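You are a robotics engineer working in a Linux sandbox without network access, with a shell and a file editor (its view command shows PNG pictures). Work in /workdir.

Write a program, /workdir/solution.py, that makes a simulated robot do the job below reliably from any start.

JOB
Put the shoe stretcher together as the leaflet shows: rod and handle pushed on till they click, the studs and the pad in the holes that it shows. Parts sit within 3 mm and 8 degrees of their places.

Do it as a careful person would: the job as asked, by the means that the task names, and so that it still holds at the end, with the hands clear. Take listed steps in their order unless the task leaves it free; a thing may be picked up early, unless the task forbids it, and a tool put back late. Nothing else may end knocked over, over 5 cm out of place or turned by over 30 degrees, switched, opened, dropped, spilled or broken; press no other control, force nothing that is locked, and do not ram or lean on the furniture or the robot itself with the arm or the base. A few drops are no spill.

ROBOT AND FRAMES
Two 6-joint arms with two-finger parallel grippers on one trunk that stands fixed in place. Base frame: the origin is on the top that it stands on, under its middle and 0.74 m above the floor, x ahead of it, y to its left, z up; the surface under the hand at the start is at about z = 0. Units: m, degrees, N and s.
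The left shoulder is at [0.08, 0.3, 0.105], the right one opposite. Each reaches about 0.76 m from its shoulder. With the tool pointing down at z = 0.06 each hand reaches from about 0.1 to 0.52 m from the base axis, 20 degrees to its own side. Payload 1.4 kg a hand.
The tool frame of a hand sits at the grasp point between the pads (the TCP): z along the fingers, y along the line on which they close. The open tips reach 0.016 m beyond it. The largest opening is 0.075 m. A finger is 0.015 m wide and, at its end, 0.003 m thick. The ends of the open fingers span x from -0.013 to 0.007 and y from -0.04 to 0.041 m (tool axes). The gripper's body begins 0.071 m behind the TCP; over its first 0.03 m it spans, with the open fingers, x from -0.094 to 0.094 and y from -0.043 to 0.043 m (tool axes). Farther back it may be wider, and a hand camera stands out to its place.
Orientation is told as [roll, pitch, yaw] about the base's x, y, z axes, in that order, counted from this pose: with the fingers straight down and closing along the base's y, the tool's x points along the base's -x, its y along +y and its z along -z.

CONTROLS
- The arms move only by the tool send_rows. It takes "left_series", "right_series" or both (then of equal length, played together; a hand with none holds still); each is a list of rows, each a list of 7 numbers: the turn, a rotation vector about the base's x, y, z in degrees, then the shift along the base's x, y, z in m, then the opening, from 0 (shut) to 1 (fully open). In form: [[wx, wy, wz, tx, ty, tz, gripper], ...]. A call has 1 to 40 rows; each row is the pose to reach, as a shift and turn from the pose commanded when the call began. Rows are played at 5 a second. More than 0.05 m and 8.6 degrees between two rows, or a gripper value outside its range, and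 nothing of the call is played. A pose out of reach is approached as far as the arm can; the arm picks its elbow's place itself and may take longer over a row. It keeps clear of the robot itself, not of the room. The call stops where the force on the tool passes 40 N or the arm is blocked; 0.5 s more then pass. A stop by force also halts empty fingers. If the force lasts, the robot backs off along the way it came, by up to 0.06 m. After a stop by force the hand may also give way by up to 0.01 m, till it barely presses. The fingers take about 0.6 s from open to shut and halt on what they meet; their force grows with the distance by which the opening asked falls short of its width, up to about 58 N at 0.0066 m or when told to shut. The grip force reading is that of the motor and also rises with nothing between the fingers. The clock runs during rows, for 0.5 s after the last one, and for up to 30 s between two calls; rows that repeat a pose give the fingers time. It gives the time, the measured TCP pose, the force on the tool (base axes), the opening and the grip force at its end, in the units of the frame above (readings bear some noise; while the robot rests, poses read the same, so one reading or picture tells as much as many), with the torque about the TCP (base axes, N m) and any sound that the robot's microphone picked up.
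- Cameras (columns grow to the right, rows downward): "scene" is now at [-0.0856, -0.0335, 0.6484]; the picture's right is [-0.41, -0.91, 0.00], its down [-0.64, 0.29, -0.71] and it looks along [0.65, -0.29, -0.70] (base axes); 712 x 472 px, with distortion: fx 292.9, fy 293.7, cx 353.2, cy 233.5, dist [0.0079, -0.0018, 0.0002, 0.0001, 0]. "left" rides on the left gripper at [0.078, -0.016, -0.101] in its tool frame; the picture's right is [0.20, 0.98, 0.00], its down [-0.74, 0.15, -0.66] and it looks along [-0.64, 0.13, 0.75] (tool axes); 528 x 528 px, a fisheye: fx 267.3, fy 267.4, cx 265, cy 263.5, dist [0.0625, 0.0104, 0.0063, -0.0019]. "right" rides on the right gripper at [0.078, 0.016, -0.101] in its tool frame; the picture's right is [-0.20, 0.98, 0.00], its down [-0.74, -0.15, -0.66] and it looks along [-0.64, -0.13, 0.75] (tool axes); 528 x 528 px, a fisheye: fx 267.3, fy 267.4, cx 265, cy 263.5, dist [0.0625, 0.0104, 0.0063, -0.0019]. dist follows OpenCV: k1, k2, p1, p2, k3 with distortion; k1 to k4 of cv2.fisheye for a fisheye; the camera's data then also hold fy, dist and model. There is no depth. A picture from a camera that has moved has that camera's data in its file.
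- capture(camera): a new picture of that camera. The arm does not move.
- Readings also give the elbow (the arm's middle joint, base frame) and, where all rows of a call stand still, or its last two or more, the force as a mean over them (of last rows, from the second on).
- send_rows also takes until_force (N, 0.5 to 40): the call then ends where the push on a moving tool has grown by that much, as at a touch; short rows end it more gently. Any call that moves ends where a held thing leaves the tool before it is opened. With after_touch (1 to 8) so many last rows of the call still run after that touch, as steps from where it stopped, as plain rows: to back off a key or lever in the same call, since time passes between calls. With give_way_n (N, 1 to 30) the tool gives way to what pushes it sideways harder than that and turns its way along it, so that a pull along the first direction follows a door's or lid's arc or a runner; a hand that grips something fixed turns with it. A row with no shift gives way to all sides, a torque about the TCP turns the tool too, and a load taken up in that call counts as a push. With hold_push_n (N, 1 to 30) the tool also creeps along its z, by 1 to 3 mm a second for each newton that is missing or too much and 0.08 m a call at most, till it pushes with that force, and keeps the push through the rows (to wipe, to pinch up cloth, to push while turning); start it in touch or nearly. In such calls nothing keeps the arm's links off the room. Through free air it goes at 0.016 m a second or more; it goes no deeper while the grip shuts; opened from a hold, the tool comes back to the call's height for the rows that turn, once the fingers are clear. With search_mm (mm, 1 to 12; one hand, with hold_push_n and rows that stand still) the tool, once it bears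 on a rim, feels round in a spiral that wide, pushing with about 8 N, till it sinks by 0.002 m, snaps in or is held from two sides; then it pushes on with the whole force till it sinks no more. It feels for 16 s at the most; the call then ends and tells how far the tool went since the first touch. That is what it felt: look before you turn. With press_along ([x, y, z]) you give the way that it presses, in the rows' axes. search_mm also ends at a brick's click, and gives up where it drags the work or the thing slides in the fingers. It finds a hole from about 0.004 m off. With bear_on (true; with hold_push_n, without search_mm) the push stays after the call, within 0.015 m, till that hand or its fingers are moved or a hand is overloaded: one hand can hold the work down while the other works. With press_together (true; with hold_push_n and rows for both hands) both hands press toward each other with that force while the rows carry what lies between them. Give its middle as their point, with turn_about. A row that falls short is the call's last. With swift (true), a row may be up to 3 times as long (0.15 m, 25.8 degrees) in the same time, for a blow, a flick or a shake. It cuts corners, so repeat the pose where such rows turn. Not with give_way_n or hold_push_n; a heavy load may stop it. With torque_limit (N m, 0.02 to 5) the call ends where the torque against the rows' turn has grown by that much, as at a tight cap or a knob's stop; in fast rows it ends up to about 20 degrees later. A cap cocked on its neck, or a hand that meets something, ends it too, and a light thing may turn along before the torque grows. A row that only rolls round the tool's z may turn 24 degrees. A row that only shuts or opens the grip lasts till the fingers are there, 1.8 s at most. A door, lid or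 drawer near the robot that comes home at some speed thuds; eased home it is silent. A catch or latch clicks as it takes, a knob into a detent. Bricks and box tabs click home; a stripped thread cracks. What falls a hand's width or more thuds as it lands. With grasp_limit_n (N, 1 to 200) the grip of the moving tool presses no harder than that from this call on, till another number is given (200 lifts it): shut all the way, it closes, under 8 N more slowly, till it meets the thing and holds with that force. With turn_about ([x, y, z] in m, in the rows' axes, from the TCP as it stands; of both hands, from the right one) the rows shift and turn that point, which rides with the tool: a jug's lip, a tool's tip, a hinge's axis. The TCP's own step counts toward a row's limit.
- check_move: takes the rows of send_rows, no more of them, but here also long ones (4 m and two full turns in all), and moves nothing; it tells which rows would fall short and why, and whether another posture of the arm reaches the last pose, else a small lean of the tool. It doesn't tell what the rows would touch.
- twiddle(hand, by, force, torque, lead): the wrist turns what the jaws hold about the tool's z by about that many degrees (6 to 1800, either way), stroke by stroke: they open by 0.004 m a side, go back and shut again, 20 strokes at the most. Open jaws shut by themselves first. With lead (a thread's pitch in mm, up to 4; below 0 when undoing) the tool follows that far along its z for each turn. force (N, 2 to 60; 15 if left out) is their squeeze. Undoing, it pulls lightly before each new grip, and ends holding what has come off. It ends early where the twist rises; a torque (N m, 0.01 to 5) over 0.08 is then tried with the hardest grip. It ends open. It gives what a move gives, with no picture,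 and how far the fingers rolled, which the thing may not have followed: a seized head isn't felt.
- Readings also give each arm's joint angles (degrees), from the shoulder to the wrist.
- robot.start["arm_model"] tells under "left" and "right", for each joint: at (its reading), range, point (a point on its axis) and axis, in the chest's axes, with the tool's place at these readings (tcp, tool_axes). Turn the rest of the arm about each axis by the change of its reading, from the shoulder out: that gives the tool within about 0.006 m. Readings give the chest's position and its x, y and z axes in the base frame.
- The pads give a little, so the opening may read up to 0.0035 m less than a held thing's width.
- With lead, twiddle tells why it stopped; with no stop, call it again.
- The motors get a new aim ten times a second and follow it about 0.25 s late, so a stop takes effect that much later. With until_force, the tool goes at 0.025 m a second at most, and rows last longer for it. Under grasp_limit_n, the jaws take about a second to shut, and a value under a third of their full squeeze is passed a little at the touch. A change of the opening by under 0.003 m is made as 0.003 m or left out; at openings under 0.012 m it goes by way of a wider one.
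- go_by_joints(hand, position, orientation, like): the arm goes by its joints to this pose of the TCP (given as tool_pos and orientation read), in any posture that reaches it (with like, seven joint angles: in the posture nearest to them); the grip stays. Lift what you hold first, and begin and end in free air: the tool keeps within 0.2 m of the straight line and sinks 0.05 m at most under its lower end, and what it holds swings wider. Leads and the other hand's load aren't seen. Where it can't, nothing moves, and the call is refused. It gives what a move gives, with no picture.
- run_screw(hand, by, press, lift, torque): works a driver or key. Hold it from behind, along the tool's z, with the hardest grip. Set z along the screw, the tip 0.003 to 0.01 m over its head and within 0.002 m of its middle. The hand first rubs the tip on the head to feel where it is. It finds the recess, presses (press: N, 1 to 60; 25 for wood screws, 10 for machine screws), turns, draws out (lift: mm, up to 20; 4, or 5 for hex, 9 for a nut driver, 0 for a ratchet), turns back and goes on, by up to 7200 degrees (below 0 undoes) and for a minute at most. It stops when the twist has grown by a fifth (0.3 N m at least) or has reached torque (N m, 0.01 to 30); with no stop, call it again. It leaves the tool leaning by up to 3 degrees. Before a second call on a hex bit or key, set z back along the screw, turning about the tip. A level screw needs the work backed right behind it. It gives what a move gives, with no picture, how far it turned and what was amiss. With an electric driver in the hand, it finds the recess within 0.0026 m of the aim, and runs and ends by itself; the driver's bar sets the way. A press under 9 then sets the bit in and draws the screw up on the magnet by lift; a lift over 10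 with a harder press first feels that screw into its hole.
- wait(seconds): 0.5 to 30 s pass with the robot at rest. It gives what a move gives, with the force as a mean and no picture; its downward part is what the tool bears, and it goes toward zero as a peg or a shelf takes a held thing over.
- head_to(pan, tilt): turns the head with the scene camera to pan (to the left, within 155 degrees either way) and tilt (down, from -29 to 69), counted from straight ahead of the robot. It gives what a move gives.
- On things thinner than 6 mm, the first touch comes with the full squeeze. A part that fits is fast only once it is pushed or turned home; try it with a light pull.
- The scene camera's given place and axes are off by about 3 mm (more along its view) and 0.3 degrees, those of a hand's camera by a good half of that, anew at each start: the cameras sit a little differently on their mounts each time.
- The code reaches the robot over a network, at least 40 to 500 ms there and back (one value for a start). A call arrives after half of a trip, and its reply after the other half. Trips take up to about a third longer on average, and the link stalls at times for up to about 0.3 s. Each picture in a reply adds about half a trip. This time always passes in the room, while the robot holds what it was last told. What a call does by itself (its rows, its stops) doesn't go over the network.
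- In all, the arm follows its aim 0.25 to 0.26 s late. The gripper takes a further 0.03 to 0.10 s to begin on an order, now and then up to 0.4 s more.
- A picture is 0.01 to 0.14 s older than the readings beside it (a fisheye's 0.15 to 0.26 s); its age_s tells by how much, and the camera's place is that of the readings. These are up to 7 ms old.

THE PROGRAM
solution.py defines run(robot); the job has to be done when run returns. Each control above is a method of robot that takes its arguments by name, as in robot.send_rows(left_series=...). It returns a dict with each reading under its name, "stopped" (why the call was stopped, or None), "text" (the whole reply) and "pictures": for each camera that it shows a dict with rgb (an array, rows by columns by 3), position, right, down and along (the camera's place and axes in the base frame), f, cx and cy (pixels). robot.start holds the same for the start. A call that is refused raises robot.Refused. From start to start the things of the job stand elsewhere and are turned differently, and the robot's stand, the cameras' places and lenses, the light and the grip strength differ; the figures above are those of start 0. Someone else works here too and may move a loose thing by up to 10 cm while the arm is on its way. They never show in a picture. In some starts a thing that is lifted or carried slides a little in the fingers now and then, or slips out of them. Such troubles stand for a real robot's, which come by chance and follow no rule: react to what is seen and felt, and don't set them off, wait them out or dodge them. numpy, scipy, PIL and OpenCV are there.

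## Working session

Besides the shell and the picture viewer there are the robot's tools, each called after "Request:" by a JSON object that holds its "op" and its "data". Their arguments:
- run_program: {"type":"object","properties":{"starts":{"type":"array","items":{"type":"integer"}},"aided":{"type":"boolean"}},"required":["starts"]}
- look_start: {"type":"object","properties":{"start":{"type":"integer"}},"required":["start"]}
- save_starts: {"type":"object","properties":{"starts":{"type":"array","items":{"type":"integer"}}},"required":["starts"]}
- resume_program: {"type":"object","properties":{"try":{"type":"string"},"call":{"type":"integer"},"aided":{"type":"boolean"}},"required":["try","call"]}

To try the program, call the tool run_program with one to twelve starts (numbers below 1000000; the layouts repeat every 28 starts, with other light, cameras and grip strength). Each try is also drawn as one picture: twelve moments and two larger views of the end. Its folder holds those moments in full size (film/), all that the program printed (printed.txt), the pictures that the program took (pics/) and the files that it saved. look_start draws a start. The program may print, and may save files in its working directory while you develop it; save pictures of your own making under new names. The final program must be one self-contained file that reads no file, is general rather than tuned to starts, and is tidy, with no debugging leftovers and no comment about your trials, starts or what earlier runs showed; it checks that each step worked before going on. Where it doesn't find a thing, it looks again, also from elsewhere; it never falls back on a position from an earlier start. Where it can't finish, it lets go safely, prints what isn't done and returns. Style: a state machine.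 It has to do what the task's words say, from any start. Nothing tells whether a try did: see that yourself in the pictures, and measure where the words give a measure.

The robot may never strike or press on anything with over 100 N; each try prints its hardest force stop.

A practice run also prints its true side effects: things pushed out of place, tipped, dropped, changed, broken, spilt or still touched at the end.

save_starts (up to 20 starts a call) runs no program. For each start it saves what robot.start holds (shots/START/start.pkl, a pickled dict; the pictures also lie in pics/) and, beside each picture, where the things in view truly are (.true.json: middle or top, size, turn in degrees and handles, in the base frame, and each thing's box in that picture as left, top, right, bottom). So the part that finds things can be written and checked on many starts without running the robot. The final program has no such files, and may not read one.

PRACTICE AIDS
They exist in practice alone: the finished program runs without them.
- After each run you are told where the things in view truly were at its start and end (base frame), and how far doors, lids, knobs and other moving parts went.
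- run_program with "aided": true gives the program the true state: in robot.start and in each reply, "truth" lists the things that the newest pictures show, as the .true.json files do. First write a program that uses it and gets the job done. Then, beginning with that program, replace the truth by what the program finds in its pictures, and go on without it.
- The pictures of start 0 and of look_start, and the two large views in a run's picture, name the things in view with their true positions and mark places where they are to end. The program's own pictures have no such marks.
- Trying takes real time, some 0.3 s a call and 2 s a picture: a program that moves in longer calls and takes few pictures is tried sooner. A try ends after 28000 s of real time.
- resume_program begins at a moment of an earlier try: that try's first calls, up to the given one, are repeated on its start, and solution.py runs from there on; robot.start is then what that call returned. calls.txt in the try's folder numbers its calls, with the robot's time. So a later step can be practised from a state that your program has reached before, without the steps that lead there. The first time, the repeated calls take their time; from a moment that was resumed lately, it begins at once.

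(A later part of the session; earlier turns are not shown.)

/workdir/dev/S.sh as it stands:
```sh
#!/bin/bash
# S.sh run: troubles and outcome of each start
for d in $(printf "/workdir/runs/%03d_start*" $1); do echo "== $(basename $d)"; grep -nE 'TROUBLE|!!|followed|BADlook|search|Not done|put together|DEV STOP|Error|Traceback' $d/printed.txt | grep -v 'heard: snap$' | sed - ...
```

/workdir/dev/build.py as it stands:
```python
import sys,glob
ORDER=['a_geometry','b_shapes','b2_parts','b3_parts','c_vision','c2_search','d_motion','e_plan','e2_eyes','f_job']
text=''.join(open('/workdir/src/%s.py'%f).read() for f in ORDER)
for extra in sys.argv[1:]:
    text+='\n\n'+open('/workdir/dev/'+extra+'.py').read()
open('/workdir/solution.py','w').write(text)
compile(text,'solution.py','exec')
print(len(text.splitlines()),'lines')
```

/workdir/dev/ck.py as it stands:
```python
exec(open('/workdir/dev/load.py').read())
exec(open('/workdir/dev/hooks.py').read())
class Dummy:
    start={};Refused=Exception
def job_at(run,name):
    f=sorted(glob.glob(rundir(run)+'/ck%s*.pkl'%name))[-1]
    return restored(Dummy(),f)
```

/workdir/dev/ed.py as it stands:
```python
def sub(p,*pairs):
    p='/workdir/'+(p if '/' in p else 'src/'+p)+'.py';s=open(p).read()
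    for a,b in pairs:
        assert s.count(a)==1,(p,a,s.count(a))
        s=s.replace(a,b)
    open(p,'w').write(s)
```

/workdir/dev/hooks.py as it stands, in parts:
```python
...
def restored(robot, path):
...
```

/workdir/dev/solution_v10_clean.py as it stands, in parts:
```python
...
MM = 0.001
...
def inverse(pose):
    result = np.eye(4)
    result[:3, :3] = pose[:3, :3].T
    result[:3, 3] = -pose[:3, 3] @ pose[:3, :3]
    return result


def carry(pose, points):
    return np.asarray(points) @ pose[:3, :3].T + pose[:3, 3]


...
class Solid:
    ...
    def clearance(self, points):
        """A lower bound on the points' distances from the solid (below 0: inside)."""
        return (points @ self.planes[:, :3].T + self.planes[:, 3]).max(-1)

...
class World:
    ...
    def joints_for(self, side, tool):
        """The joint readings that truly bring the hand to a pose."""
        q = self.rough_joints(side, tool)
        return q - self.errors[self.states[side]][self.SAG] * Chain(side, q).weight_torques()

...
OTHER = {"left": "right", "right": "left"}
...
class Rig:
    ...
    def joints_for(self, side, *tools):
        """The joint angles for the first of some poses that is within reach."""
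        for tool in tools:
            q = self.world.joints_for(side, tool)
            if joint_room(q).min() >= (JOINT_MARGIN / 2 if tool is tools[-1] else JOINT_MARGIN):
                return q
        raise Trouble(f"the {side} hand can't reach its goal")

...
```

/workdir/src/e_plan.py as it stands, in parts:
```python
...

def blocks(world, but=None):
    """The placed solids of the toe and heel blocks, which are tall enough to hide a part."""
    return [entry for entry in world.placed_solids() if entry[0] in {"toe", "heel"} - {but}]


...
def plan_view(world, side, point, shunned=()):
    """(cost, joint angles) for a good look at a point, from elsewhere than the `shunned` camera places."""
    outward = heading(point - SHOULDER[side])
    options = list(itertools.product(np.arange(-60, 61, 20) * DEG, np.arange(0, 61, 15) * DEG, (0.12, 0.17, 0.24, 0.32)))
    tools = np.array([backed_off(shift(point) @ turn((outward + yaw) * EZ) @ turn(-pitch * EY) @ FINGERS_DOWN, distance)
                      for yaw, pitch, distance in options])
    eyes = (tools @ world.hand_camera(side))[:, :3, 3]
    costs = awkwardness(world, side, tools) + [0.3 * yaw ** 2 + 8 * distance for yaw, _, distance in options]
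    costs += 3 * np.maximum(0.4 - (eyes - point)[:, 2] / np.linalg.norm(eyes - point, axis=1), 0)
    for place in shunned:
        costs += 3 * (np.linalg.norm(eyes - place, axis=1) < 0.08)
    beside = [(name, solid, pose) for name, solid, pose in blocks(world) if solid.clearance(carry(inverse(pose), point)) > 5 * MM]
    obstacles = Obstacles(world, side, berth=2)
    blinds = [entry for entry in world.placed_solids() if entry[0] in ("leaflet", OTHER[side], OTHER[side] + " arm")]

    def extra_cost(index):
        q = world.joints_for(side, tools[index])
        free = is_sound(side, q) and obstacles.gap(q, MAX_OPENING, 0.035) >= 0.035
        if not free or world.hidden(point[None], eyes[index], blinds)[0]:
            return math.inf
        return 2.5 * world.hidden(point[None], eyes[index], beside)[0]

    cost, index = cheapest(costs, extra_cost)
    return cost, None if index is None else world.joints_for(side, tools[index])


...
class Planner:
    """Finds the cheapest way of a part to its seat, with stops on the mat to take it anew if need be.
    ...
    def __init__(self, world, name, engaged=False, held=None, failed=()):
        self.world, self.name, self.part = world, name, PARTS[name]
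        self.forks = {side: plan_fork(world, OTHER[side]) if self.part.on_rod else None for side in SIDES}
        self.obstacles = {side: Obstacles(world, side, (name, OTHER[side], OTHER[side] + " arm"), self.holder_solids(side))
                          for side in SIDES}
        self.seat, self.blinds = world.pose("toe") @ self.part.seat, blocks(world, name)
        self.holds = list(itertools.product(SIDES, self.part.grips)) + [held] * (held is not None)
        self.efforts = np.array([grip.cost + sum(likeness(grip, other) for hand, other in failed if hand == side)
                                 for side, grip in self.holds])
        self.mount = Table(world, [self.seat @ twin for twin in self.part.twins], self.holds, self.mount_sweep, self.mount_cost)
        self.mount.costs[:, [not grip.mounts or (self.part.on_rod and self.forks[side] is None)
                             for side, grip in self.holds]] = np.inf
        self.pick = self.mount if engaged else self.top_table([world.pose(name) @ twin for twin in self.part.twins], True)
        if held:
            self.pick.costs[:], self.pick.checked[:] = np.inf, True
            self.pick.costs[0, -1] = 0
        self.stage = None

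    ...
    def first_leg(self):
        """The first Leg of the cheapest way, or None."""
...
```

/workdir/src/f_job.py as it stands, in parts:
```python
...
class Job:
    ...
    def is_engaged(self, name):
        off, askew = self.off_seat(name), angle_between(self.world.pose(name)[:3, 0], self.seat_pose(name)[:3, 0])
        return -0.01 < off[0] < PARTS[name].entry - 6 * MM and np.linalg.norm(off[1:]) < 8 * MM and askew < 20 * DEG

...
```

```bash
cd /workdir && python3 - <<'EOF'
exec(open('/workdir/dev/ed.py').read())
sub('e_plan',("def blocks(world, but=None):","def blocks(world, but=()):"),
("""if entry[0] in {"toe", "heel"} - {but}]""","""if entry[0] in ("toe", "heel") and entry[0] not in but]"""),
("""    beside = [(name, solid, pose) for name, solid, pose in blocks(world) if solid.clearance(carry(inverse(pose), point)) > 5 * MM]
""",""),
("""OTHER[side], OTHER[side] + " arm")]

    def extra_cost(index):
        q = world.joints_for(side, tools[index])
""","""OTHER[side], OTHER[side] + " arm")]
    looked_at = [name for name, solid, pose in blocks(world) if solid.clearance(carry(inverse(pose), point)) < 5 * MM]
    beside = blocks(world, looked_at)

    def extra_cost(index):
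        q = world.joints_for(side, tools[index])
"""),
("blocks(world, name)","blocks(world, [name])"))
EOF
cat > dev/t98.py <<'EOF'
exec(open('/workdir/dev/ck.py').read())
Planner.first_leg=_first
fs=sorted(glob.glob('/workdir/runs/04[13]*/ck*_PLAN.pkl'))[int(sys.argv[1])::2]
real=Planner.blindness
n=0
for f in fs:
    job,_=restored(Dummy(),f)
    if job.name=='rod' and 0: continue
    out=[]
    for b in (lambda *a:0, real):
        Planner.blindness=b
        held=job.held()
        t=time.time()
        p=Planner(job.world,job.name,job.is_engaged(job.name) and not held,held)
        p.first_leg()
        desc=[(p.holds[h][0][0],int(h),int(pl)) for tb,pl,h in p.entries or []]
        bl=[round(real(p,*p.holds[h],tb.sweep(tb.poses[pl]@p.holds[h][1].tool)),1) for tb,pl,h in p.entries or [] if tb is not p.mount]
        out.append((round(p.cost,1),desc,bl,round(time.time()-t,1)))
        if not any(bl): break
    n+=1
    if len(out)>1: print(f[14:],job.name,*out,sep='\n    ',flush=True)
print(n,'checked')
EOF
(timeout 560 python3 dev/t98.py 0 > v/t98a.txt 2>&1 & timeout 560 python3 dev/t98.py 1 > v/t98b.txt 2>&1; wait); cat v/t98a.txt v/t98b.txt | sed 's/np.float64//g'
```

```text
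041_start65015/ck337_PLAN.pkl
    handle
    ((8.2), [('r', 200, 0), ('r', 200, 173), ('l', 25, 173), ('l', 25, 0)], [0, (6.3), (9.6)], 0.8)
    ((8.3), [('r', 200, 0), ('r', 200, 2), ('l', 25, 2), ('l', 25, 0)], [0, 0, 0], 0.8)
041_start65015/ck371_PLAN.pkl
    handle
    ((5.3), [('l', 28, 0), ('l', 28, 0)], [(9.6)], 0.8)
    ((7.4), [('l', 49, 0), ('l', 49, 148), ('l', 25, 148), ('l', 25, 0)], [0, 0, 0], 1.1)
041_start66008/ck313_PLAN.pkl
    handle
    ((7.9), [('r', 200, 0), ('r', 200, 173), ('r', 117, 173), ('r', 117, 0)], [0, (6.3), (6.3)], 0.7)
    ((9.1), [('r', 200, 0), ('r', 200, 3), ('r', 117, 3), ('r', 117, 0)], [0, 0, 0], 0.6)
041_start67024/ck276_PLAN.pkl
    handle
    ((8.8), [('r', 200, 0), ('r', 200, 148), ('l', 29, 148), ('l', 29, 0)], [0, (9.6), 0], 0.7)
    ((11.3), [('r', 200, 0), ('r', 200, 2), ('l', 25, 2), ('l', 25, 0)], [0, 0, 0], 0.7)
043_start71033/ck302_PLAN.pkl
    handle
    ((10.9), [('r', 113, 0), ('r', 113, 173), ('r', 117, 173), ('r', 117, 0)], [0, (6.3), (6.3)], 0.8)
    ((11.4), [('r', 113, 0), ('r', 113, 2), ('l', 25, 2), ('l', 25, 0)], [0, 0, 0], 0.9)
043_start71033/ck326_PLAN.pkl
    handle
    ((4.1), [('r', 117, 0), ('r', 117, 0)], [(6.3)], 0.3)
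    ((7.4), [('l', 41, 0), ('l', 41, 167), ('l', 25, 167), ('l', 25, 0)], [0, 0, 0], 1.1)
106 checked
041_start65015/ck087_PLAN.pkl
    rod
    ((3.3), [('r', 352, 0), ('r', 352, 3)], [(0.4)], 0.1)
    ((3.3), [('r', 352, 0), ('r', 352, 3)], [(0.4)], 0.1)
041_start65015/ck325_PLAN.pkl
    handle
    ((10.1), [('r', 113, 0), ('r', 113, 173), ('l', 25, 173), ('l', 25, 0)], [0, (6.3), (9.6)], 1.0)
    ((10.1), [('r', 113, 0), ('r', 113, 2), ('l', 25, 2), ('l', 25, 0)], [0, 0, 0], 1.0)
041_start65015/ck345_PLAN.pkl
    handle
    ((4.0), [('r', 117, 0), ('r', 117, 0)], [(6.3)], 0.4)
    ((7.3), [('l', 45, 0), ('l', 45, 148), ('l', 25, 148), ('l', 25, 0)], [0, 0, 0], 1.3)
041_start66008/ck301_PLAN.pkl
    handle
    ((10.2), [('r', 113, 0), ('r', 113, 173), ('r', 117, 173), ('r', 117, 0)], [0, (6.3), (6.3)], 0.7)
    ((11.4), [('r', 113, 0), ('r', 113, 3), ('r', 117, 3), ('r', 117, 0)], [0, 0, 0], 0.8)
041_start66008/ck321_PLAN.pkl
    handle
    ((4.0), [('r', 117, 0), ('r', 117, 0)], [(5.4)], 0.4)
    ((9.4), [('r', 117, 0), ('r', 117, 0)], [(5.4)], 0.8)
041_start67024/ck264_PLAN.pkl
    handle
    ((10.9), [('r', 109, 0), ('r', 109, 148), ('l', 29, 148), ('l', 29, 0)], [0, (9.6), 0], 0.8)
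    ((11.3), [('r', 113, 0), ('r', 113, 2), ('l', 25, 2), ('l', 25, 0)], [0, 0, 0], 0.8)
043_start71033/ck318_PLAN.pkl
    handle
    ((8.3), [('r', 200, 0), ('r', 200, 173), ('r', 117, 173), ('r', 117, 0)], [0, (6.3), (6.3)], 0.7)
    ((8.7), [('r', 200, 0), ('r', 200, 2), ('l', 25, 2), ('l', 25, 0)], [0, 0, 0], 0.7)
043_start71033/ck349_PLAN.pkl
    handle
    ((3.8), [('l', 25, 0), ('l', 25, 0)], [(9.6)], 0.4)
    ((7.4), [('l', 41, 0), ('l', 41, 144), ('l', 25, 144), ('l', 25, 0)], [0, 0, 0], 1.1)
106 checked
```

```bash
cd /workdir && python3 dev/build.py hooks && cp -r src src_v11
```

```text
2736 lines
```

Request:
{"op": "run_program", "data": {"starts": [279577,65015,66008,67024,71033,229200], "aided": true}}

```text
start 279577: the program ran to its end; ended at 1091 s after 457 calls; force stops 0; side effects: none; picture: runs/046_start279577/film.png
truly, at the start (base frame, m): stretcher toe block middle [0.256, 0.09, 0.031], turned 172.0 degrees; length spacer middle [0.535, -0.049, 0.035], turned 0.0 degrees; stretcher heel block middle [0.687, 0.126, 0.032], turned 128.0 degrees; bunion stud middle [0.14, -0.07, 0.032], turned 0.0 degrees; bunion stud middle [0.188, -0.07, 0.032], turned 0.0 degrees; bunion stud middle [0.236, -0.07, 0.032], turned 0.0 degrees; instep pad middle [0.165, -0.01, 0.032], turned 0.0 degrees; stretcher rod middle [0.385, -0.049, 0.033], turned -90.0 degrees; stretcher handle middle [0.639, -0.025, 0.034], turned 174.0 degrees; shoe stretcher leaflet middle [0.407, 0.345, 0.133], turned -1.0 degrees; shoe stretcher project board middle [0.4, 0.05, 0.005], turned 0.0 degrees; parts rack middle [0.4, -0.04, 0.021], turned 0.0 degrees
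truly, at the end (base frame, m): stretcher toe block middle [0.243, 0.091, 0.031], turned 179.0 degrees; length spacer middle [0.345, 0.09, 0.032], turned 0.0 degrees; stretcher heel block middle [0.393, 0.089, 0.032], turned -1.0 degrees; bunion stud middle [0.252, 0.107, 0.043], turned -60.0 degrees; bunion stud middle [0.227, 0.073, 0.039], turned -16.0 degrees; bunion stud middle [0.202, 0.108, 0.036], turned 165.0 degrees; instep pad middle [0.279, 0.09, 0.049], turned -19.0 degrees; stretcher handle middle [0.439, 0.09, 0.033], turned 100.0 degrees; shoe stretcher leaflet middle [0.407, 0.345, 0.133], turned -1.0 degrees
29] l pad 0.94/48 | pad err[9.6 -1.5 -0.2] toe err[9.5 -2.5 -0. ] miss[0.1 1.1 -61.8]
  look 153 [431] l pad 0.93/55 | pad err[9.6 -1.6 -0.2] toe err[9.6 -2.5 -0. ] miss[-0.3 -0.7 -35.3]
  look 154 [433] l pad 0.95/60 | pad err[9.6 -1.6 -0.2] toe err[9.6 -2.5 -0. ] miss[0.1 0.7 -17.8]
  look 155 [435] l pad 0.97/66 | pad err[9.7 -1.6 -0.2] toe err[9.6 -2.6 -0. ] miss[0.3 0.5 0.4]
  look 156 [438] l pad 1.00/44 | pad err[9.9 -1.8 0.6] toe err[9.6 -2.6 -0. ]
   closed 27.0 for 27.4
MAKE_ROOM pad [call 438, 1676 s, clock 1046]
LINE_UP pad [call 438, 1676 s, clock 1046]
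  look 157 [440] l board 0.54/113 pad 0.95/44 | pad err[9.9 -1.9 -0.5] toe err[9.7 -2.3 -0. ] off[45.8 -2.2 -0.2] tilt[0.5 0.6] toe@[-81.3 40.1] -0.5 bias[0. 0. -0.2 -0.1 0. 0.1]
  look 158 [442] l board 0.48/101 pad 1.00/45 | pad err[9.8 -2.4 0.4] toe err[9. -2.3 -0. ] off[23.7 1.2 -1.8] tilt[-0.1 0. ] toe@[-82. 40.2] -0.5 bias[-0.1 -0.1 -0.1 -0.1 0.1 0.2]
  look 159 [444] l board 0.47/199 pad 1.00/45 | pad err[9.6 -2. 0.1] toe err[9. -2.3 -0. ] off[18.4 -0.4 0.3] tilt[0.3 0. ] toe@[-82. 40.3] -0.4 bias[-0.1 -0.1 -0.1 -0. 0. 0.1]
ENGAGE pad [call 444, 1689 s, clock 1059]
  look 160 [446] l board 0.53/179 pad 1.00/45 | pad err[9.1 -1.6 0.4] toe err[8.8 -2.2 -0. ] off[0.8 -0.1 -0.3] tilt[0.1 0.5] toe@[-82.1 40.5] -0.4 bias[-0.1 -0.1 -0.1 -0. 0. 0.1]
SEAT pad [call 446, 1695 s, clock 1065]
   exert l 3deg [-0.9  0.5 -0.6] F [14.2 -0.6 -0.6]
   exert l 0deg [ 0.8 -0.3  0.4] F [-1.  -0.1 -0.4]
  look 161 [449] l board 0.53/177 pad 1.00/45 | pad err[9.3 -1.5 0.5] toe err[9. -2.1 -0. ] off[0.9 -0.1 -0.3] tilt[0.2 0.7] toe@[-81.9 40.5] -0.3 bias[-0.1 -0.1 -0.1 -0. 0. 0.1]
LET_GO pad [call 449, 1700 s, clock 1068]
CHECK pad [call 451, 1702 s, clock 1072]
  look 162 [452] l board 0.50/110 pad 0.96/55 | pad err[9.4 -1.5 1.3] toe err[9.4 -2.1 -0. ] off[1.6 -0.1 -0.1] tilt[-0.9 0. ] toe@[-81.4 40.5] -0.4 bias[-0.1 -0.1 -0.1 -0. 0. 0.1]
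CHOOSE pad [call 452, 1703 s, clock 1072]
INSPECT toe [call 452, 1703 s, clock 1072]
  look 163 [454] l toe 0.99/132
   final {'rod': [-0.0005, 0.0, -0.0], 'spacer': [0.0009, -0.0, -0.0006], 'heel': [0.0017, -0.0002, 0.0004], 'handle': [0.0001, 0.0, 0.0002], 'stud1': [0.0004, 0.0004, 0.0001], 'stud2': [0.0004, -0.0004, 0.0001], 'stud3': [0.0004, -0.0002, -0.0001], 'pad': [0.0008, -0.0001, -0.0001]}
RETURN_BOARD toe [call 454, 1706 s, clock 1076]
   drawn 0 [([0.4, 0.05, 0.005], 0.0)] [410.   47.5]
FINISH toe [call 454, 1706 s, clock 1076]
The shoe stretcher is put together.

start 65015: the program ran to its end; ended at 1288 s after 548 calls; force stops 0; side effects: none; picture: runs/046_start65015/film.png
truly, at the start (base frame, m): stretcher toe block middle [0.256, 0.09, 0.031], turned 172.0 degrees; length spacer middle [0.535, -0.049, 0.035], turned 0.0 degrees; stretcher heel block middle [0.673, 0.111, 0.032], turned 158.0 degrees; bunion stud middle [0.14, -0.07, 0.032], turned 0.0 degrees; bunion stud middle [0.188, -0.07, 0.032], turned 0.0 degrees; bunion stud middle [0.236, -0.07, 0.032], turned 0.0 degrees; instep pad middle [0.165, -0.01, 0.032], turned 0.0 degrees; stretcher rod middle [0.385, -0.049, 0.033], turned -90.0 degrees; stretcher handle middle [0.639, -0.025, 0.034], turned 174.0 degrees; shoe stretcher leaflet middle [0.388, 0.343, 0.133], turned -3.0 degrees; shoe stretcher project board middle [0.4, 0.05, 0.005], turned 0.0 degrees; parts rack middle [0.4, -0.04, 0.021], turned 0.0 degrees
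truly, at the end (base frame, m): stretcher toe block middle [0.243, 0.09, 0.031], turned 179.0 degrees; length spacer middle [0.345, 0.09, 0.032], turned 0.0 degrees; stretcher heel block middle [0.393, 0.09, 0.032], turned 0.0 degrees; bunion stud middle [0.252, 0.108, 0.043], turned -44.0 degrees; bunion stud middle [0.227, 0.073, 0.039], turned 15.0 degrees; bunion stud middle [0.202, 0.108, 0.036], turned 153.0 degrees; instep pad middle [0.279, 0.09, 0.049], turned 100.0 degrees; stretcher handle middle [0.439, 0.09, 0.033], turned 104.0 degrees; shoe stretcher leaflet middle [0.388, 0.343, 0.133], turned -3.0 degrees
 pad 0.95/66 | pad err[-1.4 -1.3 -0.2] toe err[-1.5 -0.4 0. ] miss[-1. 0.6 1.2]
  look 185 [524] l board 0.48/122 pad 1.00/46 | pad err[-1.4 -1.1 0.3] toe err[-1.5 -0.4 0. ]
   closed 26.7 for 27.4
MAKE_ROOM pad [call 524, 1913 s, clock 1235]
LINE_UP pad [call 524, 1913 s, clock 1235]
  look 186 [527] l board 0.62/186 pad 0.98/46 | pad err[-1. -0.1 0.7] toe err[-1.4 -0.3 0. ] off[43. -0.7 1.6] tilt[-0.2 -0.3] toe@[-80.9 39.9] -0.3 bias[-0.1 -0.1 -0.2 0.1 -0. -0. ]
  look 187 [529] l pad 0.98/45 | pad err[-2. -0.6 -0.3] toe err[-1.5 -0.3 0. ] off[25. -0.1 -1.6] tilt[0. 0.2] toe@[-81. 39.9] -0.4 bias[-0.2 -0.2 0.2 -0. 0. -0. ]
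  look 188 [531] l pad 1.00/46 | pad err[-2.3 -0.4 0.1] toe err[-1.9 -0.4 0. ] off[17.4 1.2 1.4] tilt[-0.2 -0.2] toe@[-81.4 39.8] -0.4 bias[-0.1 -0.2 0.1 -0.2 0. -0.1]
  look 189 [533] l pad 1.00/46 | pad err[-1.4 -0.9 0.2] toe err[-1.2 -0.4 0. ] off[17.5 -1.4 0.1] tilt[0.1 0.1] toe@[-80.7 39.8] -0.4 bias[-0.1 -0.2 0.1 -0.1 0. 0. ]
  look 190 [535] l pad 1.00/46 | pad err[-1.8 -1. -0. ] toe err[-1.5 -0.3 0. ] off[18.3 0.5 0.3] tilt[-0.1 0.1] toe@[-81. 39.9] -0.4 bias[-0.1 -0.1 0. -0.1 0.1 -0. ]
ENGAGE pad [call 535, 1940 s, clock 1259]
  look 191 [537] l pad 0.96/45 | pad err[-1.8 -0.7 0.8] toe err[-1.3 -0.3 0. ] off[1.1 -0.2 0.5] tilt[-0.1 0.4] toe@[-80.8 39.8] -0.4 bias[-0.1 -0.1 0. -0.1 0.1 -0. ]
SEAT pad [call 537, 1948 s, clock 1264]
   exert l 3deg [-1.4  0.8 -1. ] F [15.3 -1.  -1.7]
   exert l 0deg [ 1.4 -0.1  0.3] F [ 0.4 -1.1 -1.3]
  look 192 [540] l pad 0.96/45 | pad err[-1.2 -0.5 0.7] toe err[-0.7 -0.2 0. ] off[1. -0.2 0.5] tilt[-0. 0.5] toe@[-80.2 39.8] -0.4 bias[-0.1 -0.1 0. -0.1 0.1 -0. ]
LET_GO pad [call 540, 1953 s, clock 1268]
CHECK pad [call 542, 1956 s, clock 1272]
  look 193 [543] l board 0.69/162 pad 0.96/55 | pad err[-1.3 -0.4 0.3] toe err[-1.2 -0.2 0. ] off[0.6 -0.2 0. ] tilt[-0.3 0. ] toe@[-80.7 40. ] -0.3 bias[-0.1 -0.1 0. -0.1 0.1 -0. ]
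CHOOSE pad [call 543, 1958 s, clock 1272]
INSPECT toe [call 543, 1958 s, clock 1272]
  look 194 [545] l toe 0.99/100
   final {'rod': [-0.0005, 0.0001, -0.0001], 'spacer': [0.0008, -0.0002, -0.0006], 'heel': [0.0008, 0.0004, 0.0005], 'handle': [0.0001, -0.0001, 0.0001], 'stud1': [0.0003, 0.0001, 0.0], 'stud2': [0.0003, -0.0, 0.0003], 'stud3': [0.0005, 0.0003, 0.0003], 'pad': [0.0007, -0.0002, 0.0002]}
RETURN_BOARD toe [call 545, 1962 s, clock 1275]
   drawn 0 [([0.4, 0.05, 0.005], 0.0)] [398.7  49.8]
FINISH toe [call 545, 1962 s, clock 1275]
The shoe stretcher is put together.

start 66008: the program ran to its end; ended at 1289 s after 540 calls; force stops 0; side effects: none; picture: runs/046_start66008/film.png
truly, at the start (base frame, m): stretcher toe block middle [0.356, 0.09, 0.031], turned 171.0 degrees; length spacer middle [0.635, -0.049, 0.035], turned 0.0 degrees; stretcher heel block middle [0.735, 0.09, 0.032], turned 0.0 degrees; bunion stud middle [0.24, -0.07, 0.032], turned 0.0 degrees; bunion stud middle [0.288, -0.07, 0.032], turned 0.0 degrees; bunion stud middle [0.336, -0.07, 0.032], turned 0.0 degrees; instep pad middle [0.265, -0.01, 0.032], turned 0.0 degrees; stretcher rod middle [0.485, -0.049, 0.033], turned -90.0 degrees; stretcher handle middle [0.739, -0.025, 0.034], turned 174.0 degrees; shoe stretcher leaflet middle [0.544, 0.334, 0.133], turned 2.0 degrees; shoe stretcher project board middle [0.5, 0.05, 0.005], turned 0.0 degrees; parts rack middle [0.5, -0.04, 0.021], turned 0.0 degrees
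truly, at the end (base frame, m): stretcher toe block middle [0.352, 0.089, 0.031], turned -179.0 degrees; length spacer middle [0.454, 0.09, 0.032], turned 1.0 degrees; stretcher heel block middle [0.502, 0.091, 0.032], turned 1.0 degrees; bunion stud middle [0.361, 0.106, 0.043], turned -59.0 degrees; bunion stud middle [0.337, 0.071, 0.039], turned -151.0 degrees; bunion stud middle [0.311, 0.105, 0.036], turned -60.0 degrees; instep pad middle [0.388, 0.089, 0.049], turned -46.0 degrees; stretcher handle middle [0.548, 0.092, 0.033], turned 95.0 degrees; shoe stretcher leaflet middle [0.544, 0.334, 0.133], turned 1.0 degrees
  look 179 [501] l pad 1.00/44 | pad err[1.8 -2.5 -0. ] toe err[1.3 -2. 0. ] off[1.3 0.5 0.4] tilt[0.2 0.4] toe@[-77.1 41.6] 1.3 bias[0.1 -0. -0.3 0.1 0.1 0.2]
LET_GO pad [call 501, 1927 s, clock 1202]
CHECK pad [call 503, 1930 s, clock 1206]
  look 180 [504] l board 0.55/199 pad 1.00/55 left 0.73/81 | pad err[2.4 -2.7 0.3] toe err[1.5 -2. 0. ] off[0.6 0.2 0. ] tilt[1.3 0. ] toe@[-76.9 41.8] 1.5 bias[0.1 -0. -0.3 0.1 0.1 0.2]
CHOOSE pad [call 504, 1931 s, clock 1206]
INSPECT toe [call 504, 1931 s, clock 1206]
  look 181 [506] l toe 0.98/100
   final {'rod': [-0.0009, -0.0001, -0.0002], 'spacer': [0.0006, -0.0001, -0.0007], 'heel': [0.0006, 0.0002, 0.0005], 'handle': [0.0, -0.0001, 0.0], 'stud1': [0.0006, 0.0, 0.0004], 'stud2': [0.0003, 0.0001, 0.0003], 'stud3': [0.0007, 0.0001, 0.0002], 'pad': [0.0005, 0.0002, 0.0]}
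RETURN_BOARD toe [call 506, 1935 s, clock 1210]
  look 182 [509] l
  look 183 [511] l
  look 184 [515] r
  look 185 [517] r
   tips z 0.0034 0.0053   exert l 24deg [  0.9 -13.3   1. ] F [-4.1 23.8 -2.9] r 23deg [ 1.6 13.3  2. ] F [ -5.1 -23.6  -1.6]
   tips z 0.0034 0.005   exert l 24deg [ 0.7 -0.   0.1] F [-5.4 24.  -1.5] r 22deg [ 0.7 -0.1 -0.3] F [ -5.5 -24.1  -0.8]
   tips z 0.0034 0.0052   exert l 24deg [ 0.5 -0.  -0. ] F [-7.6 23.2 -0.2] r 21deg [ 0.6 -0.1  0.3] F [ -6.5 -23.4   0.3]
   tips z 0.0036 0.0054   exert l 23deg [0.6 0.2 0.3] F [-8.1 24.1  0. ] r 21deg [ 0.5 -0.1  0.2] F [ -7.4 -23.2   0. ]
   tips z 0.0047 0.0062   exert l 23deg [20.6 -3.9  0.7] F [-3.3 22.4 -5. ] r 23deg [17.2 -2.6  0.5] F [ -5.6 -24.4  -4. ]
   tips z 0.0045 0.0061   exert l 23deg [16.8 -0.2 -0.2] F [-6.9 22.  -3.7] r 23deg [16.3  0.1 -0.1] F [ -8.4 -24.   -3.4]
   tips z 0.0044 0.0059   exert l 23deg [17.2 -0.1 -0.1] F [-7.2 22.3 -3.1] r 22deg [17.   0.5 -0.2] F [ -9.2 -24.   -3.6]
   tips z 0.0046 0.0062   exert l 23deg [16.3 -0.5  0.2] F [-8.  22.1 -3.7] r 22deg [16.7  0.4  0.3] F [ -3.6 -20.8  -1.8]
   tips z 0.0045 0.0062   exert l 23deg [17.9 -0.5 -0.2] F [-7.2 21.3 -3.3] r 22deg [17.7  0.7  0. ] F [ -7.7 -24.4  -2. ]
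   tips z 0.0047 0.0061   exert l 23deg [17.2 -0.9  0.2] F [-8.6 20.5 -3. ] r 21deg [17.4  0.2 -0.2] F [ -9.5 -23.3  -2.7]
   tips z 0.0031 0.0041   exert l 0deg [-1.3  8.2 -1.4] F [2.2 0.1 1.3] r 0deg [-0.7 -9.1 -2. ] F [-0.4 -1.   0. ]
  look 186 [534] s toe 0.99/71
  look 187 [535] l
  look 188 [536] r
   drawn -5 [([0.505, 0.048, 0.005], 0.0)] [506.3  45.4]
FINISH toe [call 536, 1996 s, clock 1270]
The shoe stretcher is put together.

start 67024: the program ran to its end; ended at 1184 s after 488 calls; force stops 0; side effects: none; picture: runs/046_start67024/film.png
truly, at the start (base frame, m): stretcher toe block middle [0.256, 0.09, 0.031], turned 173.0 degrees; length spacer middle [0.535, -0.049, 0.035], turned 0.0 degrees; stretcher heel block middle [0.684, 0.166, 0.032], turned 76.0 degrees; bunion stud middle [0.14, -0.07, 0.032], turned 0.0 degrees; bunion stud middle [0.188, -0.07, 0.032], turned 0.0 degrees; bunion stud middle [0.236, -0.07, 0.032], turned 0.0 degrees; instep pad middle [0.165, -0.01, 0.032], turned 0.0 degrees; stretcher rod middle [0.385, -0.049, 0.033], turned -90.0 degrees; stretcher handle middle [0.639, -0.025, 0.034], turned -179.0 degrees; shoe stretcher leaflet middle [0.402, 0.342, 0.133], turned -2.0 degrees; shoe stretcher project board middle [0.4, 0.05, 0.005], turned 0.0 degrees; parts rack middle [0.4, -0.04, 0.021], turned 0.0 degrees
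truly, at the end (base frame, m): stretcher toe block middle [0.256, 0.091, 0.031], turned 178.0 degrees; length spacer middle [0.359, 0.09, 0.032], turned -1.0 degrees; stretcher heel block middle [0.406, 0.09, 0.032], turned 0.0 degrees; bunion stud middle [0.265, 0.108, 0.043], turned -67.0 degrees; bunion stud middle [0.24, 0.074, 0.039], turned -16.0 degrees; bunion stud middle [0.216, 0.108, 0.036], turned 162.0 degrees; instep pad middle [0.292, 0.09, 0.049], turned -16.0 degrees; stretcher handle middle [0.453, 0.089, 0.033], turned -95.0 degrees; shoe stretcher leaflet middle [0.402, 0.342, 0.133], turned -2.0 degrees
] miss[-1.1 -0.2 -35.5]
  look 161 [462] l pad 0.98/59 | pad err[6.6 -0.8 -0.2] toe err[7. -1.5 0. ] miss[-0. 1.1 -18.3]
  look 162 [464] l pad 1.00/65 | pad err[6.5 -0.8 -0.2] toe err[7. -1.6 0. ] miss[-0.2 -0.8 -0.3]
  look 163 [467] l pad 1.00/43 | pad err[6.9 -1.4 1.1] toe err[7. -1.5 0. ]
   closed 26.5 for 27.4
MAKE_ROOM pad [call 467, 1797 s, clock 1132]
LINE_UP pad [call 467, 1797 s, clock 1132]
  look 164 [469] l board 0.55/107 pad 1.00/43 | pad err[7. -0.8 0.7] toe err[7.1 -1.4 0. ] off[49. -2. -0.] tilt[0.6 0.7] toe@[-67.2 39.9] -0.5 bias[0. 0.1 -0.2 0. 0.1 0.1]
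  look 165 [471] l board 0.54/103 pad 1.00/43 | pad err[6.9 -0.9 0.4] toe err[6.6 -1.3 0. ] off[23.8 0.8 -0.4] tilt[0.1 -0.1] toe@[-67.8 40. ] -0.5 bias[-0. 0.1 -0.2 -0. -0. 0. ]
  look 166 [473] l board 0.54/101 pad 1.00/43 | pad err[6.2 -0.9 0.4] toe err[6.4 -1.2 0. ] off[17.7 0.6 0.2] tilt[-0.1 -0.1] toe@[-67.9 40.1] -0.5 bias[-0.1 0.1 -0.3 -0.1 0. 0.1]
ENGAGE pad [call 473, 1810 s, clock 1145]
  look 167 [475] l board 0.54/101 pad 1.00/43 | pad err[6.4 -1.3 0.9] toe err[6.2 -1.4 0. ] off[13.2 -1.6 -1.3] tilt[1.3 1.2] toe@[-68.2 40.1] -0.5 bias[-0.1 0.1 -0.3 -0.1 0. 0.1]
  look 168 [478] l board 0.47/198 pad 0.95/43 | pad err[6.7 -1.2 0.7] toe err[6.9 -1.5 0. ] off[1. -0.4 0.2] tilt[0.8 0.5] toe@[-68.5 40.1] -0.4 bias[-0.1 0.1 -0.3 -0.1 0. 0.1]
SEAT pad [call 478, 1834 s, clock 1163]
   exert l 3deg [-0.8  0.4 -0.5] F [18.   1.5  1.4]
   exert l 0deg [ 0.8 -0.4  0.5] F [ 5.3  0.1 -0.9]
  look 169 [481] l board 0.47/198 pad 0.95/43 | pad err[6.7 -1.2 0.7] toe err[6.9 -1.5 0. ] off[1. -0.4 0.1] tilt[0.6 0.5] toe@[-68.6 40.1] -0.4 bias[-0.1 0.1 -0.3 -0.1 0. 0.1]
LET_GO pad [call 481, 1840 s, clock 1166]
CHECK pad [call 483, 1843 s, clock 1171]
  look 170 [484] l board 0.53/104 pad 1.00/55 | pad err[6.6 -0.9 0.5] toe err[6.6 -1.4 0. ] off[0.8 -0.2 -0.1] tilt[-0.7 0. ] toe@[-68.9 40.2] -0.4 bias[-0.1 0.1 -0.3 -0.1 0. 0.1]
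CHOOSE pad [call 484, 1844 s, clock 1171]
INSPECT toe [call 484, 1844 s, clock 1171]
  look 171 [486] l toe 0.97/100
   final {'rod': [-0.0013, -0.0002, -0.0], 'spacer': [0.0004, -0.0001, -0.0005], 'heel': [0.0005, 0.0005, 0.0004], 'handle': [0.0, -0.0, 0.0001], 'stud1': [0.0006, 0.0003, 0.0002], 'stud2': [0.0002, 0.0, 0.0001], 'stud3': [0.0005, 0.0002, 0.0004], 'pad': [0.0008, -0.0003, 0.0001]}
RETURN_BOARD toe [call 486, 1848 s, clock 1175]
   drawn 0 [([0.4, 0.05, 0.005], 0.0)] [407.6  48.5]
FINISH toe [call 486, 1848 s, clock 1175]
The shoe stretcher is put together.

start 71033: the program ran to its end; ended at 1132 s after 495 calls; force stops 0; side effects: none; picture: runs/046_start71033/film.png
truly, at the start (base frame, m): stretcher toe block middle [0.256, 0.09, 0.031], turned 172.0 degrees; length spacer middle [0.535, -0.049, 0.035], turned 0.0 degrees; stretcher heel block middle [0.687, 0.126, 0.032], turned 128.0 degrees; bunion stud middle [0.14, -0.07, 0.032], turned 0.0 degrees; bunion stud middle [0.188, -0.07, 0.032], turned 0.0 degrees; bunion stud middle [0.236, -0.07, 0.032], turned 0.0 degrees; instep pad middle [0.165, -0.01, 0.032], turned 0.0 degrees; stretcher rod middle [0.385, -0.049, 0.033], turned -90.0 degrees; stretcher handle middle [0.639, -0.025, 0.034], turned 174.0 degrees; shoe stretcher leaflet middle [0.407, 0.344, 0.133], turned -1.0 degrees; shoe stretcher project board middle [0.4, 0.05, 0.005], turned 0.0 degrees; parts rack middle [0.4, -0.04, 0.021], turned 0.0 degrees
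truly, at the end (base frame, m): stretcher toe block middle [0.241, 0.09, 0.031], turned -179.0 degrees; length spacer middle [0.344, 0.094, 0.032], turned 2.0 degrees; stretcher heel block middle [0.391, 0.096, 0.032], turned 2.0 degrees; bunion stud middle [0.25, 0.108, 0.043], turned -59.0 degrees; bunion stud middle [0.226, 0.073, 0.039], turned -1.0 degrees; bunion stud middle [0.2, 0.106, 0.036], turned -58.0 degrees; instep pad middle [0.277, 0.092, 0.049], turned -16.0 degrees; stretcher handle middle [0.437, 0.097, 0.033], turned 122.0 degrees; shoe stretcher leaflet middle [0.407, 0.344, 0.133], turned -1.0 degrees
0] l pad 0.91/68 | pad err[5.2 -2.9 -0.3] toe err[5. -2.7 0. ] miss[0.2 -1. 0. ]
  look 171 [473] l pad 1.00/46 | pad err[5. -2.7 0.8] toe err[5. -2.7 0. ]
   closed 26.9 for 27.4
MAKE_ROOM pad [call 473, 1709 s, clock 1081]
LINE_UP pad [call 473, 1709 s, clock 1081]
  look 172 [475] l board 0.60/121 pad 1.00/45 | pad err[5.4 -2.1 -0.4] toe err[5.1 -2.5 0. ] off[49. -2.6 0.8] tilt[0.7 0.6] toe@[-82.5 43.4] 1.7 bias[-0. -0.1 -0.1 0.1 -0. 0.1]
  look 173 [477] l board 0.54/188 pad 1.00/45 | pad err[5.1 -2.2 0. ] toe err[4.3 -2.4 0. ] off[23.3 1.3 -0.8] tilt[-0.2 0.1] toe@[-83.3 43.5] 1.7 bias[0. -0. -0.3 0. 0.1 0.1]
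  look 174 [479] l board 0.54/178 pad 1.00/45 | pad err[5.1 -2.9 0.2] toe err[4.3 -2.4 0. ] off[18.5 -0.4 -0.8] tilt[0.3 0. ] toe@[-83.3 43.6] 1.7 bias[-0. 0. -0.3 0.1 0. 0. ]
  look 175 [481] l board 0.55/176 pad 1.00/46 | pad err[4. -2.5 0.5] toe err[4. -2.5 0. ] off[17.8 -0. -1.1] tilt[-0.1 -0. ] toe@[-83.6 43.6] 1.7 bias[-0. -0.1 -0.1 0.1 0.1 0.1]
  look 176 [483] l board 0.54/176 pad 1.00/46 | pad err[4.2 -2.4 -0.5] toe err[4. -2.5 0. ] off[17.8 0.1 -0.2] tilt[-0. 0.] toe@[-83.6 43.6] 1.7 bias[-0. -0.1 -0.1 0.1 0.1 0.1]
ENGAGE pad [call 483, 1730 s, clock 1102]
  look 177 [485] l pad 0.96/47 | pad err[4.9 -2.3 -0.1] toe err[5.2 -2.2 0. ] off[1.3 -0.2 0.2] tilt[0.2 0.4] toe@[-83.4 43.3] 2.0 bias[-0. -0.1 -0.1 0.1 0.1 0.1]
SEAT pad [call 485, 1736 s, clock 1108]
   exert l 3deg [-1.8  0.9 -1. ] F [13.5  1.2  1. ]
   exert l 0deg [ 1.2 -0.7  1.2] F [-1.  -0.  -0.4]
  look 178 [488] l pad 1.00/47 | pad err[4.9 -3.1 0.4] toe err[5.2 -2.2 0. ] off[0.7 -0. 0.2] tilt[0.1 0.6] toe@[-83.4 43.2] 2.0 bias[-0. -0.1 -0.1 0.1 0.1 0.1]
LET_GO pad [call 488, 1741 s, clock 1111]
CHECK pad [call 490, 1744 s, clock 1115]
  look 179 [491] l board 0.60/117 pad 1.00/56 | pad err[5.5 -3.1 0.3] toe err[5.6 -2.3 0. ] off[0.6 0. 0. ] tilt[0.3 0. ] toe@[-82.9 43.3] 2.0 bias[-0. -0.1 -0.1 0.1 0.1 0.1]
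CHOOSE pad [call 491, 1745 s, clock 1115]
INSPECT toe [call 491, 1745 s, clock 1115]
  look 180 [493] l toe 0.99/102
   final {'rod': [-0.0006, -0.0, -0.0001], 'spacer': [0.0007, -0.0001, -0.0007], 'heel': [0.0008, 0.0003, 0.0004], 'handle': [0.0, -0.0001, 0.0], 'stud1': [0.0004, 0.0004, -0.0002], 'stud2': [0.0004, 0.0002, 0.0001], 'stud3': [0.0005, 0.0003, 0.0001], 'pad': [0.0005, -0.0, 0.0002]}
RETURN_BOARD toe [call 493, 1749 s, clock 1119]
   drawn 0 [([0.4, 0.05, 0.005], 0.0)] [405.7  46.9]
FINISH toe [call 493, 1749 s, clock 1119]
The shoe stretcher is put together.

start 229200: the program ran to its end; ended at 1183 s after 507 calls; force stops 0; side effects: none; picture: runs/046_start229200/film.png
truly, at the start (base frame, m): stretcher toe block middle [0.256, 0.09, 0.031], turned 173.0 degrees; length spacer middle [0.535, -0.049, 0.035], turned 0.0 degrees; stretcher heel block middle [0.684, 0.166, 0.032], turned 76.0 degrees; bunion stud middle [0.14, -0.07, 0.032], turned 0.0 degrees; bunion stud middle [0.188, -0.07, 0.032], turned 0.0 degrees; bunion stud middle [0.236, -0.07, 0.032], turned 0.0 degrees; instep pad middle [0.165, -0.01, 0.032], turned 0.0 degrees; stretcher rod middle [0.385, -0.049, 0.033], turned -90.0 degrees; stretcher handle middle [0.639, -0.025, 0.034], turned -179.0 degrees; shoe stretcher leaflet middle [0.401, 0.339, 0.133], turned -1.0 degrees; shoe stretcher project board middle [0.4, 0.05, 0.005], turned 0.0 degrees; parts rack middle [0.4, -0.04, 0.021], turned 0.0 degrees
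truly, at the end (base frame, m): stretcher toe block middle [0.243, 0.092, 0.031], turned 175.0 degrees; length spacer middle [0.345, 0.086, 0.032], turned -3.0 degrees; stretcher heel block middle [0.392, 0.084, 0.032], turned -3.0 degrees; bunion stud middle [0.253, 0.109, 0.043], turned -63.0 degrees; bunion stud middle [0.226, 0.076, 0.039], turned -166.0 degrees; bunion stud middle [0.203, 0.112, 0.036], turned -137.0 degrees; instep pad middle [0.279, 0.09, 0.049], turned -18.0 degrees; stretcher handle middle [0.439, 0.08, 0.033], turned -97.0 degrees; shoe stretcher leaflet middle [0.401, 0.339, 0.133], turned -1.0 degrees
lock 1120]
LINE_UP pad [call 482, 1773 s, clock 1120]
  look 169 [484] l board 0.58/104 pad 0.96/45 | pad err[8.7 0.4 0. ] toe err[8.8 0.8 0. ] off[50.3 -2.3 -0. ] tilt[0.7 0.8] toe@[-81.4 37.8] -3.5 bias[-0.1 -0.2 0.1 -0.1 -0. -0.1]
  look 170 [486] l board 0.47/100 pad 1.00/45 | pad err[8.6 0.7 0.5] toe err[8.3 0.8 0. ] off[23.9 1. -0.3] tilt[-0.2 -0.1] toe@[-82. 38.] -3.5 bias[-0.1 -0.2 0. -0.2 0. 0.2]
  look 171 [488] l board 0.48/199 pad 1.00/45 | pad err[8.4 1.1 0.2] toe err[8.2 0.9 0. ] off[18.5 -0.8 0.7] tilt[0.1 0.1] toe@[-82. 38.1] -3.4 bias[-0. -0.1 -0. -0.2 0.1 0.1]
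  look 172 [490] l board 0.47/100 pad 1.00/45 | pad err[8.7 0.7 -0.2] toe err[8.4 0.9 0. ] off[18.1 -1.2 -0.4] tilt[0.1 0.2] toe@[-81.9 38.2] -3.4 bias[0. -0.1 0. -0.1 0.1 0.2]
  look 173 [492] l board 0.48/199 pad 1.00/45 | pad err[9.1 0.7 0.4] toe err[8.4 1. 0. ] off[17.7 -0.2 -0.8] tilt[0.1 0.1] toe@[-81.9 38.2] -3.4 bias[0. -0.2 0. -0.1 0. 0.2]
ENGAGE pad [call 492, 1796 s, clock 1140]
  look 174 [494] l board 0.47/198 pad 1.00/44 | pad err[7.9 0.3 0.5] toe err[8.1 0.8 0. ] off[12.8 -1.4 -0.9] tilt[1.3 0.8] toe@[-82.2 38.1] -3.4 bias[0. -0.2 0. -0.1 0. 0.2]
  look 175 [497] l board 0.49/190 heel 0.71/21 pad 1.00/42 | pad err[8. 0.2 0.6] toe err[8. 0.6 0. ] off[1. -0.4 -0. ] tilt[0.5 0.7] toe@[-82.3 38.1] -3.4 bias[0. -0.2 0. -0.1 0. 0.2]
SEAT pad [call 497, 1823 s, clock 1158]
   exert l 3deg [-0.9  0.6 -0.8] F [19.6  0.  -0.7]
   exert l 0deg [ 1.1 -0.4  0.8] F [3.8 0.8 0.3]
  look 176 [500] l board 0.49/190 heel 0.68/22 pad 1.00/41 | pad err[8.1 0.1 0.7] toe err[8.1 0.6 0. ] off[1. -0.4 -0. ] tilt[0.7 1. ] toe@[-82.2 38.1] -3.4 bias[0. -0.2 0. -0.1 0. 0.2]
LET_GO pad [call 500, 1829 s, clock 1161]
CHECK pad [call 502, 1833 s, clock 1165]
  look 177 [503] l board 0.50/101 pad 1.00/56 | pad err[8. 0.4 0.9] toe err[8. 0.6 0. ] off[1.2 -0.2 -0.1] tilt[-1.3 -0. ] toe@[-82.4 38.1] -3.4 bias[0. -0.2 0. -0.1 0. 0.2]
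CHOOSE pad [call 503, 1834 s, clock 1165]
INSPECT toe [call 503, 1834 s, clock 1165]
  look 178 [505] l toe 0.99/100
   final {'rod': [-0.0004, 0.0, -0.0002], 'spacer': [0.0008, 0.0001, -0.0005], 'heel': [0.0017, 0.0005, 0.0002], 'handle': [0.0, -0.0, 0.0], 'stud1': [0.0009, 0.0003, -0.0001], 'stud2': [0.0004, 0.0002, 0.0002], 'stud3': [0.0007, 0.0003, -0.0001], 'pad': [0.0009, -0.0003, -0.0001]}
RETURN_BOARD toe [call 505, 1838 s, clock 1169]
   drawn 0 [([0.4, 0.05, 0.005], 0.0)] [409.6  49.9]
FINISH toe [call 505, 1838 s, clock 1169]
The shoe stretcher is put together.
```

```bash
cd /workdir && dev/S.sh 46 150 16; for s in 279577 65015 66008 67024 71033 229200; do echo "-- $s"; grep -E '^(PLAN|PUT_DOWN|TAKE|SEAT) handle|exert.*deg.*deg' runs/046_start$s/printed.txt | awk '/^[A-Z]/{printf "%s ",$1; n=0} /exert/{n++; printf "."} END{print ""}'; done
```

```text
== 046_start229200
14:  search heel True err[11.2 2.5 0. ] 7 [16] l | rod err[9.6 0.2 0.2] 
73:   followed handle [ 0.   0.1 -0.2  6.3 -0.7 -0. ]
169:   followed heel [-0.4 -5.   0.2  2.6 -0.4  3. ]
171:   followed heel [-0.1  6.9 -0.  -0.3 -0.  -0.9]
179:   followed heel [-0.1 -4.8  0.5 -0.1  0.1  1.1]
194:   followed heel [ 1.3  1.5  1.8  0.3  0.2 -0.7]
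233:  BADlook 96 [275] r | handle err[6.4 -2.1 -4.1] 
280:   [341] send_rows !! stopped in row 3 (left hand): the held thing left the tool; the commanded pose is now the measured one
294:  TROUBLE the fingers did not close on the stud1
424:The shoe stretcher is put together.
stud2 engages 2; spacer staged 1; heel staged 1; handle staged 1; FINISH toe [call 505, 1838 s, clock 1169]
== 046_start279577
14:  search heel True err[10.4 -1.4 -0.1] 7 [15] l spacer 0.50/10 | rod err[8.9 -1.7 -0.2] 
206:  BADlook 91 [262] r | handle err[9. -2.6 -4.4] 
216:  BADlook 92 [264] r | handle err[9.3 0.5 2. ] 
263:   [331] send_rows !! stopped in row 3 (right hand): the held thing left the tool; the commanded pose is now the measured one
309:   followed pad [-0.  -0.  -0.6 -0.1 -1.7 -0. ]
329:   followed pad [ 0.   0.   1.2  0.5  2.2 -0. ]
385:The shoe stretcher is put together.
spacer staged 1; heel staged 1; handle staged 1; FINISH toe [call 454, 1706 s, clock 1076]
== 046_start65015
14:  search heel True err[1. 3.2 -0.2] 7 [17] l spacer 0.72/18 | rod err[1.2 0.5 0.2] 
97:   followed handle [ -0.    0.    0.3 -10.3   2.1   0. ]
149:  TROUBLE the left hand doesn't get to the heel
243:  TROUBLE the right hand doesn't get to the handle
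315:   [408] send_rows !! stopped in row 4 (right hand): the held thing left the tool; the commanded pose is now the measured one
369:   followed pad [-0.  -0.   1.7  0.1 -1.7  0. ]
388:   followed pad [ 0.  -0.  -0.4  0.   1.7 -0. ]
445:The shoe stretcher is put together.
stud1 engages 2; spacer staged 1; heel staged 1; handle staged 1; FINISH toe [call 545, 1962 s, clock 1275]
== 046_start66008
14:  search heel True err[3. -0.2 0.6] 7 [15] l | rod err[1.8 -1.3 -0.3] 
75:   [100] send_rows !! stopped in row 3 (left hand): the held thing left the tool; the commanded pose is now the measured one
165:   followed handle [-0.   0.  -9.3 -1.   5.1  0. ]
212:  TROUBLE the right hand doesn't get to the handle
272:   followed handle [ 0.1  0.5  0.4 -0.9 -0.   0.6]
293:   [383] send_rows !! stopped in row 4 (right hand): the held thing left the tool; the commanded pose is now the measured one
432:The shoe stretcher is put together.
spacer staged 1; handle staged 1; FINISH toe [call 536, 1996 s, clock 1270]
== 046_start67024
14:  search heel True err[8.5 -0.8 0.2] 7 [15] l | rod err[6.6 -1.3 0.3] 
35:   followed rod [-1.2 -9.1 -1.  -0.8 -0.2  0.9]
45:   followed rod [-1.6  1.6 -0.1 -0.3 -0.2  4.1]
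62:   [63] send_rows !! stopped in row 1 (left hand): the held thing left the tool; the commanded pose is now the measured one
71:   [73] send_rows !! stopped in row 12 (left hand): the held thing left the tool; the commanded pose is now the measured one
77:   followed toe [ 0.   0.  -0.2 11.7 -0.   0. ]
156:   followed heel [ 0.  -0.   5.2  4.3  0.4 -0. ]
264:  TROUBLE the handle is not where it was
270:   followed handle [-1.   3.   0.4  2.   0.   0.7]
302:   [360] send_rows !! stopped in row 4 (right hand): the held thing left the tool; the commanded pose is now the measured one
423:The shoe stretcher is put together.
spacer staged 1; heel staged 1; handle staged 1; FINISH toe [call 486, 1848 s, clock 1175]
== 046_start71033
14:  search heel True err[4.4 -4.5 -0.3] 7 [15] l | rod err[2.4 -3.1 0.1] 
52:   [65] send_rows !! stopped in row 9 (left hand): the held thing left the tool; the commanded pose is now the measured one
139:   followed heel [ 1.2 -0.7 -2.1 -2.7  0.8  3.4]
242:  BADlook 104 [296] r | handle err[2.7 -4.8 -9.5] 
277:  BADlook 119 [332] l | handle err[17.8 -10.1 13.6]  off[30.1 -0.1 4.9] tilt[-0.2 -1.1]
300:   [365] send_rows !! stopped in row 4 (right hand): the held thing left the tool; the commanded pose is now the measured one
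425:The shoe stretcher is put together.
spacer staged 1; heel staged 2; handle staged 1; FINISH toe [call 493, 1749 s, clock 1119]
-- 279577
.........PLAN TAKE PLAN PUT_DOWN PLAN TAKE SEAT ......
-- 65015
...........PLAN TAKE PLAN TAKE PLAN PUT_DOWN PLAN TAKE SEAT ........
-- 66008
...................PLAN TAKE PLAN TAKE PLAN PUT_DOWN PLAN TAKE SEAT ....................
-- 67024
............PLAN TAKE PLAN PUT_DOWN PLAN TAKE PLAN SEAT ......
-- 71033
........PLAN TAKE PLAN PUT_DOWN PLAN TAKE SEAT ......
-- 229200
...........PLAN TAKE PLAN PUT_DOWN PLAN TAKE SEAT .......
```

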